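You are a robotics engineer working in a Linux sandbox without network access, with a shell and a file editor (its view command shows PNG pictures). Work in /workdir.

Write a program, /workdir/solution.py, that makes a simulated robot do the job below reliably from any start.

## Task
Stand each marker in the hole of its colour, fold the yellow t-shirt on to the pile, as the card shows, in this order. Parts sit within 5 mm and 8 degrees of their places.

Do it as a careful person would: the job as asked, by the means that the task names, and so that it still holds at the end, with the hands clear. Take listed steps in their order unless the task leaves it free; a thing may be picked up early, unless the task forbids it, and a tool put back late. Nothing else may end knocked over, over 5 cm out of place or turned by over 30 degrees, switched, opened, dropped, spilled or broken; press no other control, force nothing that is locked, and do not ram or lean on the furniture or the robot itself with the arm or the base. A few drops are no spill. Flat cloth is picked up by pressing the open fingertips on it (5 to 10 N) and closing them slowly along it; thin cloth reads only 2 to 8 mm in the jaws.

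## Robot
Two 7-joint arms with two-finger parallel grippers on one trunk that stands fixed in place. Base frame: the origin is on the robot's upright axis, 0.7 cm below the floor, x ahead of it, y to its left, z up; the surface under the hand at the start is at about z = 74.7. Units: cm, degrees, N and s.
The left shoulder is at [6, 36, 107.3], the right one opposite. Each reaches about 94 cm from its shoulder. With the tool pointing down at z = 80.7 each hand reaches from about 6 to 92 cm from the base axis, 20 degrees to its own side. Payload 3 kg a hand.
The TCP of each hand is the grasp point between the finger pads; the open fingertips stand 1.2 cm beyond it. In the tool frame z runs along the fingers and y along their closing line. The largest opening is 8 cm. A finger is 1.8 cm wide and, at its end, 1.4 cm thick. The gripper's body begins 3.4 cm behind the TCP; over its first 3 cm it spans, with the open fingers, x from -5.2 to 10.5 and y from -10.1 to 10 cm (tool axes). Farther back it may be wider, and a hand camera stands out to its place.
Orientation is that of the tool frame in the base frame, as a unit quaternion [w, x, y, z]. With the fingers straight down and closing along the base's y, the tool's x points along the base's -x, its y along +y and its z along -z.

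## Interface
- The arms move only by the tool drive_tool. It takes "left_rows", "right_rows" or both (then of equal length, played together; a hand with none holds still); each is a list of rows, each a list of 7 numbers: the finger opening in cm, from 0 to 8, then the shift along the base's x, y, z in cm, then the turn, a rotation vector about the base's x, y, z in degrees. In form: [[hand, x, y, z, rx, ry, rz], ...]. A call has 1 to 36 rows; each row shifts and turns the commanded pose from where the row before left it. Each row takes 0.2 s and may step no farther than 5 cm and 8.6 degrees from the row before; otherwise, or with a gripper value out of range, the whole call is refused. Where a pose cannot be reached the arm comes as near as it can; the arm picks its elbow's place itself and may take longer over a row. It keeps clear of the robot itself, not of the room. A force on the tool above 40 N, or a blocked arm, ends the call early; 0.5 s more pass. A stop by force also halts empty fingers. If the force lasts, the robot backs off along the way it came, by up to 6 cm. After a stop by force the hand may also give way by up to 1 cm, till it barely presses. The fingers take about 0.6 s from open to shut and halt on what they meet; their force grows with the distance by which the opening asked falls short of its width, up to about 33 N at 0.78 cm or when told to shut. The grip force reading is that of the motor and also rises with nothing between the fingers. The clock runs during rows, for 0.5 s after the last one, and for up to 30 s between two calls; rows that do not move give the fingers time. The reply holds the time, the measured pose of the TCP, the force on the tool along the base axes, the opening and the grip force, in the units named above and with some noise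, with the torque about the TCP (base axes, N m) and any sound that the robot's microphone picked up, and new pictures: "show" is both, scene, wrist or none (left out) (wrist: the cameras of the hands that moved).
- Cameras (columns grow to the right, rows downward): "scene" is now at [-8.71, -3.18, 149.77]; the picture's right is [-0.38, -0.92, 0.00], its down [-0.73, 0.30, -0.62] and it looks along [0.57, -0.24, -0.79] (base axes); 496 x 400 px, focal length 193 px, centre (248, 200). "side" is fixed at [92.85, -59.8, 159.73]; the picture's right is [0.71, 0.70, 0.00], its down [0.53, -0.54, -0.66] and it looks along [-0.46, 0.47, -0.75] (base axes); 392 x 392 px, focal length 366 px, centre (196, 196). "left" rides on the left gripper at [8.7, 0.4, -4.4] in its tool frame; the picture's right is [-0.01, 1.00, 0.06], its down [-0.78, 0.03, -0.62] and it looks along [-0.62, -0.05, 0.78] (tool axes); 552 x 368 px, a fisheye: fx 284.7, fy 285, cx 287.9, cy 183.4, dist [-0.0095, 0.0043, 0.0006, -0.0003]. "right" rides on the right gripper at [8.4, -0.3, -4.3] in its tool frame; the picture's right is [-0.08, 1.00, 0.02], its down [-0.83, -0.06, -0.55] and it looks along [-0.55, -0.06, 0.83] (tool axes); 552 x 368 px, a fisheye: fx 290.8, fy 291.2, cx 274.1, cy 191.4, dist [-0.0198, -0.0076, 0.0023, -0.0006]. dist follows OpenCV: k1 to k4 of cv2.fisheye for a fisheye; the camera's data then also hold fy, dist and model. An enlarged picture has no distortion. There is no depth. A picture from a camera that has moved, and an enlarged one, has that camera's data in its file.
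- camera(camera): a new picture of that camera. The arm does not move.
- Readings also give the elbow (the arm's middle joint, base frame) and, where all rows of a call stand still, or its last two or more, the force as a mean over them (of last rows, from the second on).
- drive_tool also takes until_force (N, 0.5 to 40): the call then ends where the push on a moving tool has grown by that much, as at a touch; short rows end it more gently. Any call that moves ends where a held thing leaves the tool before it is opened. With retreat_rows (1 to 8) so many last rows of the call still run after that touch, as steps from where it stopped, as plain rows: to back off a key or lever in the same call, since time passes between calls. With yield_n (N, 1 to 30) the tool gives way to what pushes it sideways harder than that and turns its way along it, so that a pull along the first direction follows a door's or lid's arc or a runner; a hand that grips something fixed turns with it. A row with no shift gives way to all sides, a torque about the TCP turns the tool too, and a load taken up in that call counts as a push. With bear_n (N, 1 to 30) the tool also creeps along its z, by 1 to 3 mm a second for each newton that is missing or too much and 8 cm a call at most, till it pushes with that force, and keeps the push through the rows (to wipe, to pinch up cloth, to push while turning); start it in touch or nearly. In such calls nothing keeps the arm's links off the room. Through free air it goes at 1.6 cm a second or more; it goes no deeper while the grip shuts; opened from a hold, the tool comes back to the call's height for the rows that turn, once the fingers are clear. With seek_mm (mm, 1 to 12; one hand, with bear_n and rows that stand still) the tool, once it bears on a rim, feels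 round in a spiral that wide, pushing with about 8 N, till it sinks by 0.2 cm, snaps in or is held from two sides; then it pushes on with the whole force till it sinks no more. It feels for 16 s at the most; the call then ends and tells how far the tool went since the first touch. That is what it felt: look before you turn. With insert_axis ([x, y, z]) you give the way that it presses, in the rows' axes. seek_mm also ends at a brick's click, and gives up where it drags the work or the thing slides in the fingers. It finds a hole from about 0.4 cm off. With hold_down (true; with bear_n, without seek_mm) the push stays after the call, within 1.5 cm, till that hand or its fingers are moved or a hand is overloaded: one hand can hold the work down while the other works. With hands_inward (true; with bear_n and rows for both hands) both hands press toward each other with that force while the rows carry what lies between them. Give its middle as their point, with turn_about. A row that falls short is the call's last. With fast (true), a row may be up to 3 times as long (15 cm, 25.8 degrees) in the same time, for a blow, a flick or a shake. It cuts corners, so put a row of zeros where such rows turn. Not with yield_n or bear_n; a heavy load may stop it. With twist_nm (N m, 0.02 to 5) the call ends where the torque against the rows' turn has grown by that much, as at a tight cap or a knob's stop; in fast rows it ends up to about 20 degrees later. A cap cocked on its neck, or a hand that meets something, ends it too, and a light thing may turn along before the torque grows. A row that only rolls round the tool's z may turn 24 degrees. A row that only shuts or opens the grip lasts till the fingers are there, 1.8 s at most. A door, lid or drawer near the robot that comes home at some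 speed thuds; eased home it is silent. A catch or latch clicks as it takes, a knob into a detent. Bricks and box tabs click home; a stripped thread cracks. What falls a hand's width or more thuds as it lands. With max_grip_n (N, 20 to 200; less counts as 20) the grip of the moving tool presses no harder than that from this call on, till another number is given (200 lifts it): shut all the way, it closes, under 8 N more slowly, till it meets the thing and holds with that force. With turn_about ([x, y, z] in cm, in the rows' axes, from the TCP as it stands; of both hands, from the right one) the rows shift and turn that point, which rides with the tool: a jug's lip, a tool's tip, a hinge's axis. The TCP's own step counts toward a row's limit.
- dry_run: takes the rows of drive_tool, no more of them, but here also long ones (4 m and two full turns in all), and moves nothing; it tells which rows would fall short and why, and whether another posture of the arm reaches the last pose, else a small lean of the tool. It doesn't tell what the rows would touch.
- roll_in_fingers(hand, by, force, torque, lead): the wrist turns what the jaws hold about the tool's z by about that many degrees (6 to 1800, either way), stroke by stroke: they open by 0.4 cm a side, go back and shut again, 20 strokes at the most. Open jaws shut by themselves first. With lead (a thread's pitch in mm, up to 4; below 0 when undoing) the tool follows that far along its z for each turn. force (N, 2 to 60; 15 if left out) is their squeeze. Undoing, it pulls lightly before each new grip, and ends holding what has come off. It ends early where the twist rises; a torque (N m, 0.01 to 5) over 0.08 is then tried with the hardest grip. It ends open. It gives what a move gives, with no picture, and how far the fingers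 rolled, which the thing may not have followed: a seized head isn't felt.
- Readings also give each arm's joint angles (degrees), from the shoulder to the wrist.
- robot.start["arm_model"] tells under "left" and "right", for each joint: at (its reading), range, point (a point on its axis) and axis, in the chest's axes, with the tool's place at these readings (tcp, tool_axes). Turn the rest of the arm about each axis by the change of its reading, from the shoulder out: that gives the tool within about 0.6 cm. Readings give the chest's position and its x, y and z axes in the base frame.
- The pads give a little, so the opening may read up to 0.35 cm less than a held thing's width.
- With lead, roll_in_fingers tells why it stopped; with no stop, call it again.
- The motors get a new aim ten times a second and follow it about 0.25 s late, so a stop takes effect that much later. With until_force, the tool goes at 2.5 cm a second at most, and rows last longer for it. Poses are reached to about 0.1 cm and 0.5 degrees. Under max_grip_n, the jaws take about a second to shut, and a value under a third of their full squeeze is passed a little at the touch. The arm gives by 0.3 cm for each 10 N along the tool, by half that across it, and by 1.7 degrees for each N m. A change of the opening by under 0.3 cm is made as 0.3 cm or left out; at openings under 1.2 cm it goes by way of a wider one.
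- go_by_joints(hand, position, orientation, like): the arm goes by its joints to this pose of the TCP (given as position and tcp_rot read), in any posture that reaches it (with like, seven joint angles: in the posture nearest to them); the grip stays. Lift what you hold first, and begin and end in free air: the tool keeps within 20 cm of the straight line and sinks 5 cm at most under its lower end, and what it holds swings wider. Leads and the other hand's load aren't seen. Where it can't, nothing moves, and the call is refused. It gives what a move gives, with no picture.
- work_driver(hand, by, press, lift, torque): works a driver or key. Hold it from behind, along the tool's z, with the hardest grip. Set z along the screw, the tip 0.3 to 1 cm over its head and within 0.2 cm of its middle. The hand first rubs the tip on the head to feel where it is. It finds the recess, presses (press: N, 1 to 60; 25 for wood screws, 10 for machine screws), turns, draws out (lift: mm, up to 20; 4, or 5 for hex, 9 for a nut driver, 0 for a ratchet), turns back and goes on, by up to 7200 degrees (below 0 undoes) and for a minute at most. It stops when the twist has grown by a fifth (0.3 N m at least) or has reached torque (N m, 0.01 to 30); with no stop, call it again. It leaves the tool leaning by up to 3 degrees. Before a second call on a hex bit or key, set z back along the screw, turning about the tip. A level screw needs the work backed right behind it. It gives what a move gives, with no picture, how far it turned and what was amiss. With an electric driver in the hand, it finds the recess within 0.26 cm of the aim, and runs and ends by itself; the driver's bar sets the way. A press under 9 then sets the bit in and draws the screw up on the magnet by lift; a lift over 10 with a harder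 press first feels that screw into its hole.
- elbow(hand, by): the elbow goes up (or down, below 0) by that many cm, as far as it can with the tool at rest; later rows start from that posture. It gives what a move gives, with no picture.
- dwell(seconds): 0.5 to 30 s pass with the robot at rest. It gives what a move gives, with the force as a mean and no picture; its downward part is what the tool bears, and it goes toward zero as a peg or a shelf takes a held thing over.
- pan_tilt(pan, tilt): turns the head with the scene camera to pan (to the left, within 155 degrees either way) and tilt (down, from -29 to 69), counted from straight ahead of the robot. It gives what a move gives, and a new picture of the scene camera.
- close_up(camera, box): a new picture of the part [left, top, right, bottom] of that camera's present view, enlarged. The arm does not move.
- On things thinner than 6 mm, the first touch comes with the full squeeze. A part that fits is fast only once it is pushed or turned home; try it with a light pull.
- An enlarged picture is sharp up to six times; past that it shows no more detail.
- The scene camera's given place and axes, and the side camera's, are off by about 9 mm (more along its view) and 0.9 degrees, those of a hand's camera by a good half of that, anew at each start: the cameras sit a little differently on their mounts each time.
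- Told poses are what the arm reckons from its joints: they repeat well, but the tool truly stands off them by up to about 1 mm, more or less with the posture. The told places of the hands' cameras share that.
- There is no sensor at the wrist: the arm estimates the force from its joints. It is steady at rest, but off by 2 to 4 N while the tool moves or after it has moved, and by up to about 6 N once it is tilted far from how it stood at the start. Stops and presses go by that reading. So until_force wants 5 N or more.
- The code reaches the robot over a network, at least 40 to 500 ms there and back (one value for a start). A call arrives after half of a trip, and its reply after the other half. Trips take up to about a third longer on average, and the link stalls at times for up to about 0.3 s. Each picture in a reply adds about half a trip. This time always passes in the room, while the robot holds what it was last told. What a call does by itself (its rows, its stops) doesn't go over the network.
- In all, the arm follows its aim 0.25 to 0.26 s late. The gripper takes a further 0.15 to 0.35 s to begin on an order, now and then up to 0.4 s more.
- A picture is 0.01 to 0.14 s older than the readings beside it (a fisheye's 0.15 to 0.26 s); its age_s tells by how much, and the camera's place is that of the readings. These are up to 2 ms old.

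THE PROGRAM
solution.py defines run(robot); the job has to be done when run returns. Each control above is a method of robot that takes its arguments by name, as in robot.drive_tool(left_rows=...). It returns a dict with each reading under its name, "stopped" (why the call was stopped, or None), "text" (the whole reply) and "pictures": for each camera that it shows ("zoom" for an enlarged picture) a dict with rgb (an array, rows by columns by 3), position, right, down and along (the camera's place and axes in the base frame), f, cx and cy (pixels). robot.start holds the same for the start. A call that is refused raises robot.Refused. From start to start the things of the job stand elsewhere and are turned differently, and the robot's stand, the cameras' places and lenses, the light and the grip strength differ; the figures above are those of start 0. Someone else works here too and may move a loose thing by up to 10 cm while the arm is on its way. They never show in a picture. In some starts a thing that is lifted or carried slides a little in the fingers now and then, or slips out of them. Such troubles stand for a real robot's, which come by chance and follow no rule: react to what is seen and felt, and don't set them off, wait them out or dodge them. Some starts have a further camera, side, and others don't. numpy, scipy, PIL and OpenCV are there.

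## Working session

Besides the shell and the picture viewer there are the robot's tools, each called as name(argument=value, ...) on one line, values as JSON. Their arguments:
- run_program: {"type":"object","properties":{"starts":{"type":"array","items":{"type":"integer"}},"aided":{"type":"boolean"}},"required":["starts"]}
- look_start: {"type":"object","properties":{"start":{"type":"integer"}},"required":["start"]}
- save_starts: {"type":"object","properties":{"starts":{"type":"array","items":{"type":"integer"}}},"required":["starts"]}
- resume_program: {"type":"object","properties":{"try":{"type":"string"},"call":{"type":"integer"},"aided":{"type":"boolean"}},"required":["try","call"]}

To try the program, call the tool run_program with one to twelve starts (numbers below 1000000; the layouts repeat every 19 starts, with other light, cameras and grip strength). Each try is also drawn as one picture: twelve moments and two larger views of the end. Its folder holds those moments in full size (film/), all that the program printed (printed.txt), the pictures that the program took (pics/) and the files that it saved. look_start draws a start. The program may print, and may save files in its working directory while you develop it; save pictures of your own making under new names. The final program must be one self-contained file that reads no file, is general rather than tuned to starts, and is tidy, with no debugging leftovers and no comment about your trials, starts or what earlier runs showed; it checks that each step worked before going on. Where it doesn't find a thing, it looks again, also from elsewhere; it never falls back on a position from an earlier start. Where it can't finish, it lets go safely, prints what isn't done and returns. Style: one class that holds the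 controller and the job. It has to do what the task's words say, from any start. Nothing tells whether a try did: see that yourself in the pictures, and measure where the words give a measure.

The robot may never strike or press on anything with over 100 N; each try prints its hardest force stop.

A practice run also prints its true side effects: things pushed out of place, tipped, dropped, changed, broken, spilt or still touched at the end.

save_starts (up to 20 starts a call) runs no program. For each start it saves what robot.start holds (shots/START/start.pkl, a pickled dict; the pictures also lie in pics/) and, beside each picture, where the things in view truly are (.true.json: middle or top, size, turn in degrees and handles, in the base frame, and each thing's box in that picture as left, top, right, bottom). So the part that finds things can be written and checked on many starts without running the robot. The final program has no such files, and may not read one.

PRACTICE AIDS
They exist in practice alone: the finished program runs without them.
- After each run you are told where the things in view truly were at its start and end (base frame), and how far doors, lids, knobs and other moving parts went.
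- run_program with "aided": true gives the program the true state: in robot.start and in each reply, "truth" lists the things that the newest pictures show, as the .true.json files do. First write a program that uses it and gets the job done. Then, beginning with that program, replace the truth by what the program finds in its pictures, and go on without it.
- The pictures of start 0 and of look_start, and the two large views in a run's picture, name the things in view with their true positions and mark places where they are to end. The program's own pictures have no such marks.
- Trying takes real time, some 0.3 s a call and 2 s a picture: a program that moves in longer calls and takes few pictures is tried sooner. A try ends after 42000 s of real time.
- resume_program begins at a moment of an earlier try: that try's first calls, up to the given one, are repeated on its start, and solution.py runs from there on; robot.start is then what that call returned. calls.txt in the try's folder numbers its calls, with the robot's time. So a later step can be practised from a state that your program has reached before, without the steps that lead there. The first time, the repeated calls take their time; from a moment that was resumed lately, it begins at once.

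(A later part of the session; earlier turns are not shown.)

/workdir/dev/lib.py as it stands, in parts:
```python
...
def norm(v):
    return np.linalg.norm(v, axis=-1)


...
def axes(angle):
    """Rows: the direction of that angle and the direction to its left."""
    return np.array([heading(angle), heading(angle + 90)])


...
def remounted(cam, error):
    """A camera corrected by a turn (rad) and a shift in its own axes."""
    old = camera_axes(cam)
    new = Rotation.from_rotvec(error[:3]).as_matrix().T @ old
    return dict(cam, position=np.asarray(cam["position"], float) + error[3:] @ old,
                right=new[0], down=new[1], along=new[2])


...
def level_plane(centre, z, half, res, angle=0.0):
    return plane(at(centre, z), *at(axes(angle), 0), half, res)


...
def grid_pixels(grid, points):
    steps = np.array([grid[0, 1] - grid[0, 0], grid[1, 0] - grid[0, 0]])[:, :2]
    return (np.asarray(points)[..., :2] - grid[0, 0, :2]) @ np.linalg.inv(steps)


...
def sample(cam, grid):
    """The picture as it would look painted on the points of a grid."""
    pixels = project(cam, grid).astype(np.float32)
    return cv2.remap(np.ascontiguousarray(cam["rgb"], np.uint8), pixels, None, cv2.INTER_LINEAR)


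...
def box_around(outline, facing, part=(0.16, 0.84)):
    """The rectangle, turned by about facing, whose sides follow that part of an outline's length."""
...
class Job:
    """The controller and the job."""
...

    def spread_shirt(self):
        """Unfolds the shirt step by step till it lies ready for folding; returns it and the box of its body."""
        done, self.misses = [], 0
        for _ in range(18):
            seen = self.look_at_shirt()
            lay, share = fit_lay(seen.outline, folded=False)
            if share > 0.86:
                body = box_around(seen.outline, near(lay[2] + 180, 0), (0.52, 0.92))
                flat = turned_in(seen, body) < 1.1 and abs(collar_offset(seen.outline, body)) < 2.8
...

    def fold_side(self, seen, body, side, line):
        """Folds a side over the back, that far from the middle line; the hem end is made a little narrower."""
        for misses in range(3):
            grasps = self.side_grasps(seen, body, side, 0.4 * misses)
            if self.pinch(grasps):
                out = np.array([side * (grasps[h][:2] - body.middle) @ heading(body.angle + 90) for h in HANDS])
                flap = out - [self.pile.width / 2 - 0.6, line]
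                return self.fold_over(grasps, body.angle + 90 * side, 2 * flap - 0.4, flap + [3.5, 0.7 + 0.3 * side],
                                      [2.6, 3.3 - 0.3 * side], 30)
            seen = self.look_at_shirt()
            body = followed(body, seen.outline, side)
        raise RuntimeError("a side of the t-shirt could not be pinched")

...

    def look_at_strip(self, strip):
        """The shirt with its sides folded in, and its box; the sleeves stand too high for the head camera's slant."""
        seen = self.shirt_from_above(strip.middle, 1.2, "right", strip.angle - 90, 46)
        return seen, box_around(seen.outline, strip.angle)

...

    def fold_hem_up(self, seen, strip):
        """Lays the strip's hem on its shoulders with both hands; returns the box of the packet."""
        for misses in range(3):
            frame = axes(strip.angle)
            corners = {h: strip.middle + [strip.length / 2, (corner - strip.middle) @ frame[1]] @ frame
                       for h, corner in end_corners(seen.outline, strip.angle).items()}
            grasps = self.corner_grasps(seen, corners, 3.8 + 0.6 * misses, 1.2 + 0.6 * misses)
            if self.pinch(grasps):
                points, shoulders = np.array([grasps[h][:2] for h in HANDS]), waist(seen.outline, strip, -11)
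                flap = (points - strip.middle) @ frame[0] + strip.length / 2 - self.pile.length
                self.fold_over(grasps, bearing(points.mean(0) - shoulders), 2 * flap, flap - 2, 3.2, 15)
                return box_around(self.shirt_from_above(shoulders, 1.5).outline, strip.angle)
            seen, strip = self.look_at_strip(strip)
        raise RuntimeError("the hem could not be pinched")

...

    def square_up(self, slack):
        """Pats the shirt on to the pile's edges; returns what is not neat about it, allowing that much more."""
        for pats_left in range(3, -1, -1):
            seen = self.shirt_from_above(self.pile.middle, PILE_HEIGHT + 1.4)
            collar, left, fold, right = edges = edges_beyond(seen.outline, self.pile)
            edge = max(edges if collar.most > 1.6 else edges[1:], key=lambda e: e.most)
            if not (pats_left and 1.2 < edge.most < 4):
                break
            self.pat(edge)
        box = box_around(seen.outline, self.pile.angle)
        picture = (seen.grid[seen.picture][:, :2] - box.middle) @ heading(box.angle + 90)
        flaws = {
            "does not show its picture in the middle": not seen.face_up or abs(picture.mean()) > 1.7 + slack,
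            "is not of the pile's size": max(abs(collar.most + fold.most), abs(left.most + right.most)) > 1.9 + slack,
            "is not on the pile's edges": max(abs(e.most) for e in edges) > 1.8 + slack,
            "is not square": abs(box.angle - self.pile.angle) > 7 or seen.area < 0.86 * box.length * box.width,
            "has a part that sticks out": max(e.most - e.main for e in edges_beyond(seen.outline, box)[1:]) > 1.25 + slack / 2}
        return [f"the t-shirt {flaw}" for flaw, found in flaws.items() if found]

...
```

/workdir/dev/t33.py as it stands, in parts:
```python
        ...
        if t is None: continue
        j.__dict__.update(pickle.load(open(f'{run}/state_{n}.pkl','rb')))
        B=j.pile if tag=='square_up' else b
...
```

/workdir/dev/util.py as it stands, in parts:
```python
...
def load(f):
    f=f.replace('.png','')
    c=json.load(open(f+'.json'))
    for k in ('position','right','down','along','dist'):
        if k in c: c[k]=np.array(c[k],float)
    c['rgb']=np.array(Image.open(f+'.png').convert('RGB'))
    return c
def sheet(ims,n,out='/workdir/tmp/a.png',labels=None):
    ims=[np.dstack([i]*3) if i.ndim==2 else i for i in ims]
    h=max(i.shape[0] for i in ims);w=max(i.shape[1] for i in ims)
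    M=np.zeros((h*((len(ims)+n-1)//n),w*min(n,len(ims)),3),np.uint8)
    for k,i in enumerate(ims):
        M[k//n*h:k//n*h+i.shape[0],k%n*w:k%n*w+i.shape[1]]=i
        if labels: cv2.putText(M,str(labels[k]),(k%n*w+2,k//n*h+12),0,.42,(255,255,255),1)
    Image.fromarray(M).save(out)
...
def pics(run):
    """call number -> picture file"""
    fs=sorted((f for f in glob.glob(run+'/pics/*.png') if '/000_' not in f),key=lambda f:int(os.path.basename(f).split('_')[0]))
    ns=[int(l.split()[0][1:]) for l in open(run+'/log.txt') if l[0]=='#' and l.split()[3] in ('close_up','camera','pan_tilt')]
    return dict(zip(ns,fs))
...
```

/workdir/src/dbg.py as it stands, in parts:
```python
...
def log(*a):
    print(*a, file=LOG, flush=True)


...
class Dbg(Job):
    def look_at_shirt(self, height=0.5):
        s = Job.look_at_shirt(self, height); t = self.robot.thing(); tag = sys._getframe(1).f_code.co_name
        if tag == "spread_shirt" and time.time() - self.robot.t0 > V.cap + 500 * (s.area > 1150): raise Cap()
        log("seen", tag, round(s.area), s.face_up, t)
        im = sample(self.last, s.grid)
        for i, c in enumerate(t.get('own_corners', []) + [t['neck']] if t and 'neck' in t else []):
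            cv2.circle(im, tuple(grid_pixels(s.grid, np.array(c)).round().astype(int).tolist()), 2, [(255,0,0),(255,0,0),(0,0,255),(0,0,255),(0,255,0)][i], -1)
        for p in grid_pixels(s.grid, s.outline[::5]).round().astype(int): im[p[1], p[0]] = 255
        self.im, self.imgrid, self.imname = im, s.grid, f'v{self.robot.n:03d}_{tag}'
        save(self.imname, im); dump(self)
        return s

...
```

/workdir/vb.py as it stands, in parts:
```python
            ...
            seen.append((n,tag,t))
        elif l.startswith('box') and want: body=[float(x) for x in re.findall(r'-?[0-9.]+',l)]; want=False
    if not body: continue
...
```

View /workdir/tmp/a.png

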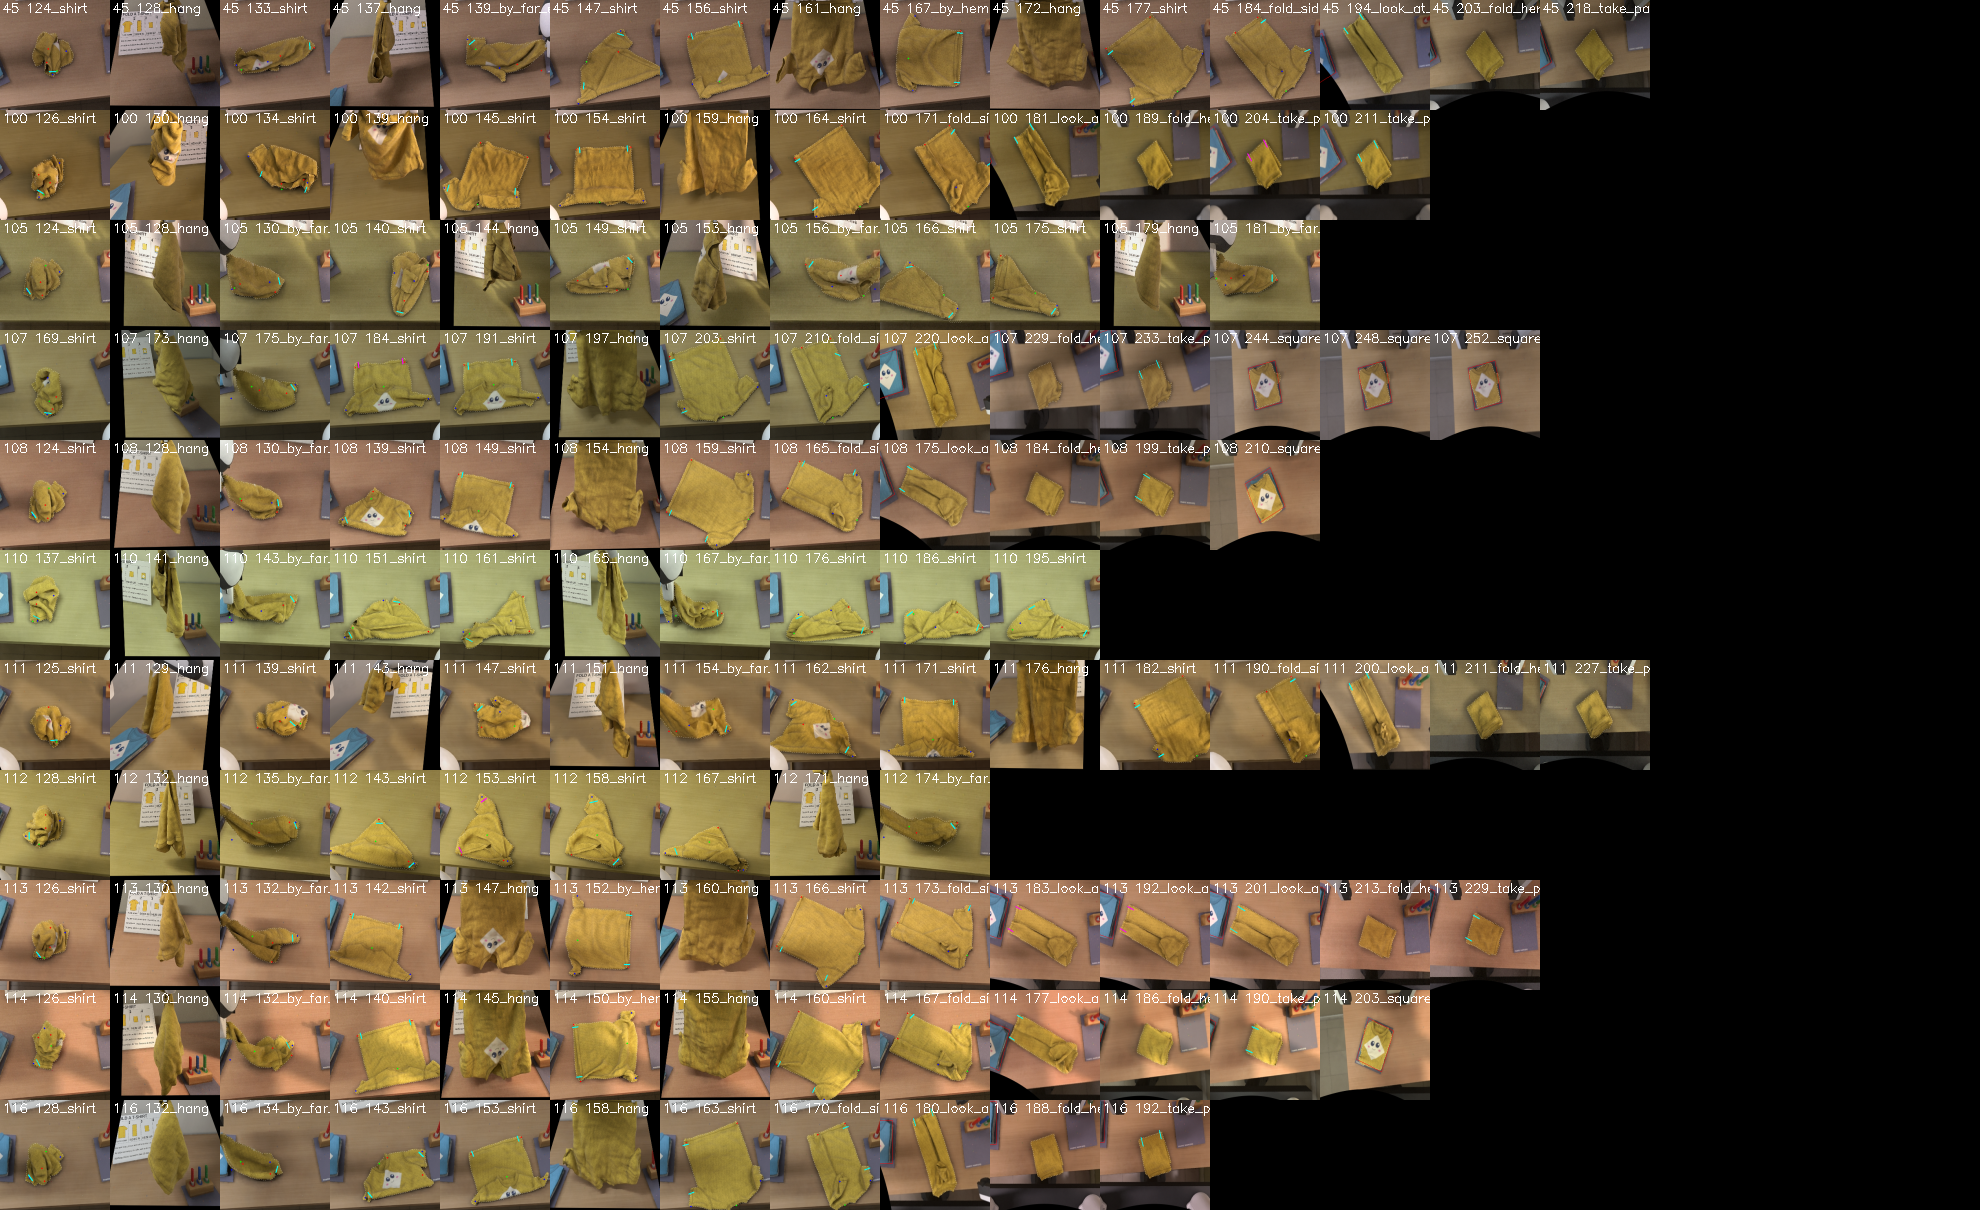

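```bash
cd /workdir; cat > dev/vq.py <<'EOF'
# vq.py runs... : spread, strip, packet, pile of each round
from util import *
import pickle,re
from lib import *
np.set_printoptions(precision=1,suppress=True,linewidth=220)
RES=float(os.environ.get('RES',.18)); rows=[]
for run in sys.argv[1:]:
    P=pics(run); n=0; ev=[]
    for l in open(run+'/log.txt'):
        if l[:1]=='#': n=int(l.split()[0][1:])
        elif l.startswith(('seen','above')): ev.append([n,l.split()[1],eval(l[l.index('{'):]) if '{' in l else None,None])
        elif l.startswith('box') and ev and ev[-1][3] is None: ev[-1][3]=[float(x) for x in re.findall(r'-?[0-9.]+',l)]
    starts=[i for i,e in enumerate(ev[:-1]) if e[1]=='spread_shirt' and ev[i+1][1].startswith('fold_side')]
    for a,b in zip(starts,starts[1:]+[None]):
        E=ev[a:b]; B=E[0][3]; ims=[]; pick=lambda t:[e for e in E if e[1]==t]
        S=pick('look_at_strip'); Q=pick('square_up')
        for e,half,h in ((E[0],(24,25),.5),(S[-1] if S else None,(24,14),1.2),((pick('fold_hem_up') or [None])[-1],(24,14),1.5),(Q[-1] if Q else None,(24,14),6)):
            if e is None: ims.append(np.zeros(level_plane((0,0),0,half,RES).shape,np.uint8)); continue
            n,tag,t,box=e; j=Job.__new__(Job); j.__dict__.update(pickle.load(open(f'{run}/state_{n}.pkl','rb')))
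            name=P[n].split('_')[-1][:-4].replace('zoom','scene'); cam=remounted(load(P[n]),j.mount[name])
            c,ang,res=(j.pile.middle,j.pile.angle,RES*.6) if tag=='square_up' else (np.array(B[:2]),B[2],RES)
            g=level_plane(c,j.table+h,(half[0]*res/RES-1e-6,half[1]-(tag=='square_up')*1.5),res,ang); im=sample(cam,g); im=np.clip(im*(190/np.percentile(im,92)),0,255).astype(np.uint8); w=im.shape[1]
            if tag=='square_up':
                cc=c+np.array([[1,1],[1,-1],[-1,-1],[-1,1]])*[j.pile.length/2,j.pile.width/2]@axes(ang); cv2.polylines(im,[grid_pixels(g,cc).round().astype(np.int32)],True,(255,0,0),1)
            else:
                for y in (-9.15,0,9.15): im[::4,int(w/2-y/res)]=(255,0,0)
            for i,p in enumerate(t['own_corners']+[t['neck']] if t else []): cv2.circle(im,grid_pixels(g,np.array(p)).round().astype(int).tolist(),2,[(255,0,0),(255,0,0),(0,0,255),(0,0,255),(0,255,0)][i],-1)
            cv2.putText(im,f"{run.split('start')[1]} {n}"+(f" x{len(S)}" if tag=='look_at_strip' else ''),(2,12),0,.42,(255,255,255),1)
            if box: cv2.putText(im,"%.0f %.1fx%.1f"%tuple(box[2:]),(2,26),0,.42,(255,255,255),1)
            ims.append(im)
        H=min(len(i) for i in ims); rows.append(np.hstack([i[:H] for i in ims]))
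sheet(rows,max(1,2000//max(r.shape[1] for r in rows)))
EOF
cd dev; python3 vq.py ../runs/033_start{45,107,111,113,100,108,114,116}
```

```text
Traceback (most recent call last):
  File "/workdir/dev/vq.py", line 20, in <module>
    name=P[n].split('_')[-1][:-4].replace('zoom','scene'); cam=remounted(load(P[n]),j.mount[name])
         ~^^^
KeyError: 194
```

View /workdir/tmp/a.png

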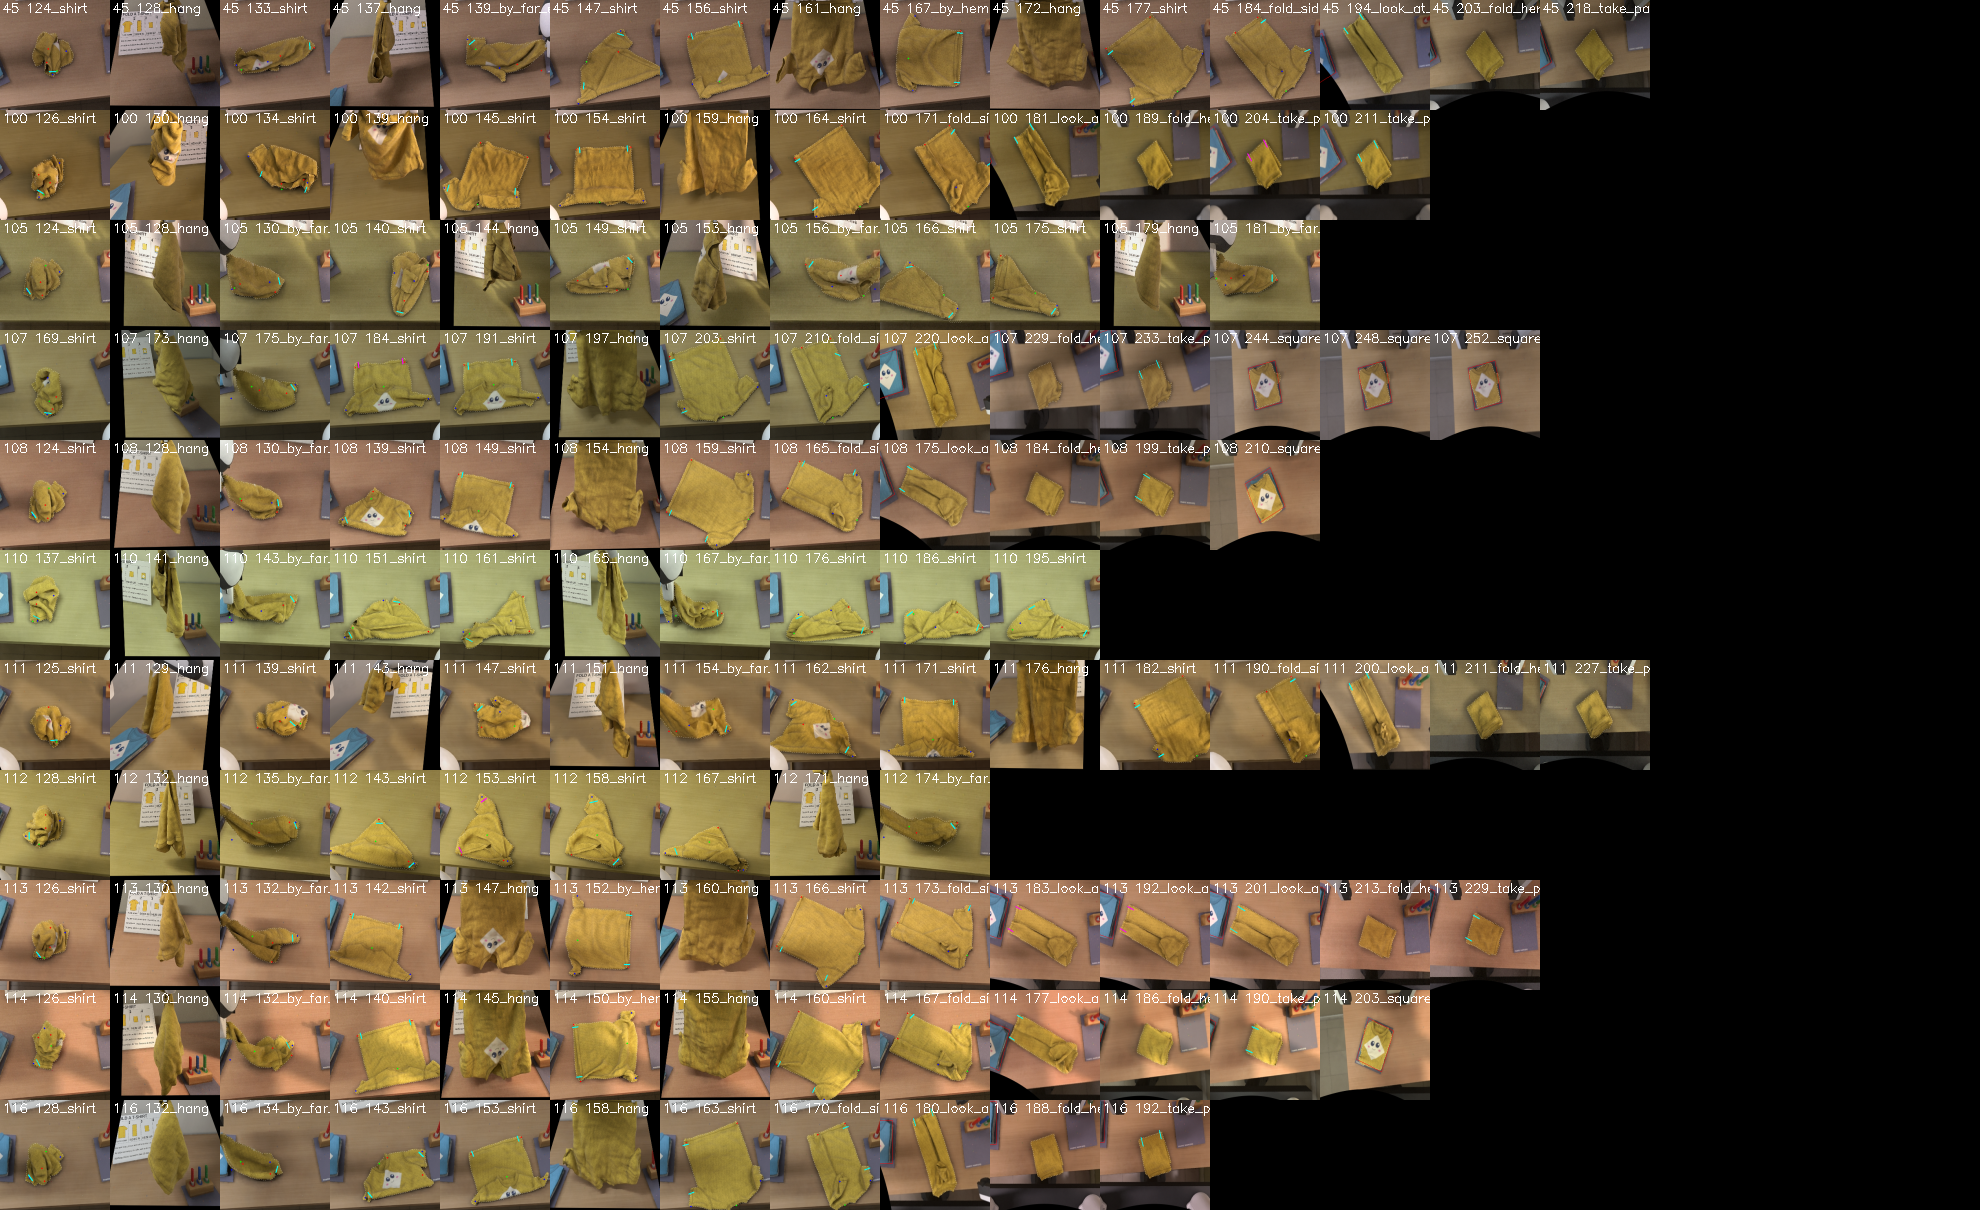

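```bash
cd /workdir; cat > dev/vq.py <<'EOF'
# vq.py runs... : spread, strip, packet, pile of each round (from the saved views)
from util import *
import pickle,re
from lib import *
RES=float(os.environ.get('RES',.18)); rows=[]
for run in sys.argv[1:]:
    n=0; ev=[]
    for l in open(run+'/log.txt'):
        if l[:1]=='#': n=int(l.split()[0][1:])
        elif l.startswith(('seen','above')): ev.append([n,l.split()[1],eval(l[l.index('{'):]) if '{' in l else None,None])
        elif l.startswith('box') and ev and ev[-1][3] is None: ev[-1][3]=[float(x) for x in re.findall(r'-?[0-9.]+',l)]
    starts=[i for i,e in enumerate(ev[:-1]) if e[1]=='spread_shirt' and ev[i+1][1].startswith('fold_side')]
    for a,b in zip(starts,starts[1:]+[None]):
        E=ev[a:b]; B=E[0][3]; ims=[]; pick=lambda t:[e for e in E if e[1]==t]
        S=pick('look_at_strip'); Q=pick('square_up')
        for e,half in ((E[0],(24,25)),(S[-1] if S else None,(24,14)),((pick('fold_hem_up') or [None])[-1],(24,19)),(Q[-1] if Q else None,(24,21))):
            if e is None: ims.append(np.zeros(level_plane((0,0),0,half,RES).shape,np.uint8)); continue
            n,tag,t,box=e; j=Job.__new__(Job); j.__dict__.update(pickle.load(open(f'{run}/state_{n}.pkl','rb')))
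            src=np.array(Image.open(f'{run}/v{n:03d}_{tag}.png').convert('RGB'))
            if tag=='spread_shirt': G=level_plane(j.middle,0,(38,src.shape[1]*.1),.2)
            elif tag=='square_up': G=level_plane(j.pile.middle,0,(28,36),.2)
            else:
                G=level_plane((0,0),0,(28,36),.2); o=G[(src==255).all(-1)][:,:2]; o=o[norm(o)<27]; p=o@axes(box[2]).T
                G=level_plane(np.array(box[:2])-box_around(o,box[2]).middle,0,(28,36),.2)
            k={'square_up':.6,'fold_hem_up':.65}.get(tag,1); c,ang=(j.pile.middle,j.pile.angle) if tag=='square_up' else (np.array(box[:2]),box[2])
            g=level_plane(c,0,np.array(half)*k,RES*k,ang); im=cv2.remap(src,grid_pixels(G,g).astype(np.float32),None,cv2.INTER_LINEAR); im=np.clip(im*(190/np.percentile(im,92)),0,255).astype(np.uint8); w=im.shape[1]
            if k<1:
                cc=c+np.array([[1,1],[1,-1],[-1,-1],[-1,1]])*[j.pile.length/2,j.pile.width/2]@axes(ang); cv2.polylines(im,[grid_pixels(g,cc).round().astype(np.int32)],True,(255,0,0),1)
            else:
                for y in (-9.15,0,9.15): im[::4,int(w/2-y/RES)]=(255,0,0)
            for i,p in enumerate(t['own_corners']+[t['neck']] if t else []): cv2.circle(im,grid_pixels(g,np.array(p)).round().astype(int).tolist(),2,[(255,0,0),(255,0,0),(0,0,255),(0,0,255),(0,255,0)][i],-1)
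            cv2.putText(im,f"{run.split('start')[1]} {n}"+(f" x{len(S)}" if tag=='look_at_strip' else ''),(2,12),0,.42,(255,255,255),1)
            if box: cv2.putText(im,"%.0f %.1fx%.1f"%tuple(box[2:]),(2,26),0,.42,(255,255,255),1)
            ims.append(im)
        H=min(len(i) for i in ims); rows.append(np.hstack([i[:H] for i in ims]))
sheet(rows,max(1,2000//max(r.shape[1] for r in rows)))
EOF
cd dev; rm -f ../tmp/a.png; python3 vq.py ../runs/033_start{45,107,111,113,100,108,114,116}
```

```text
(no output)
```

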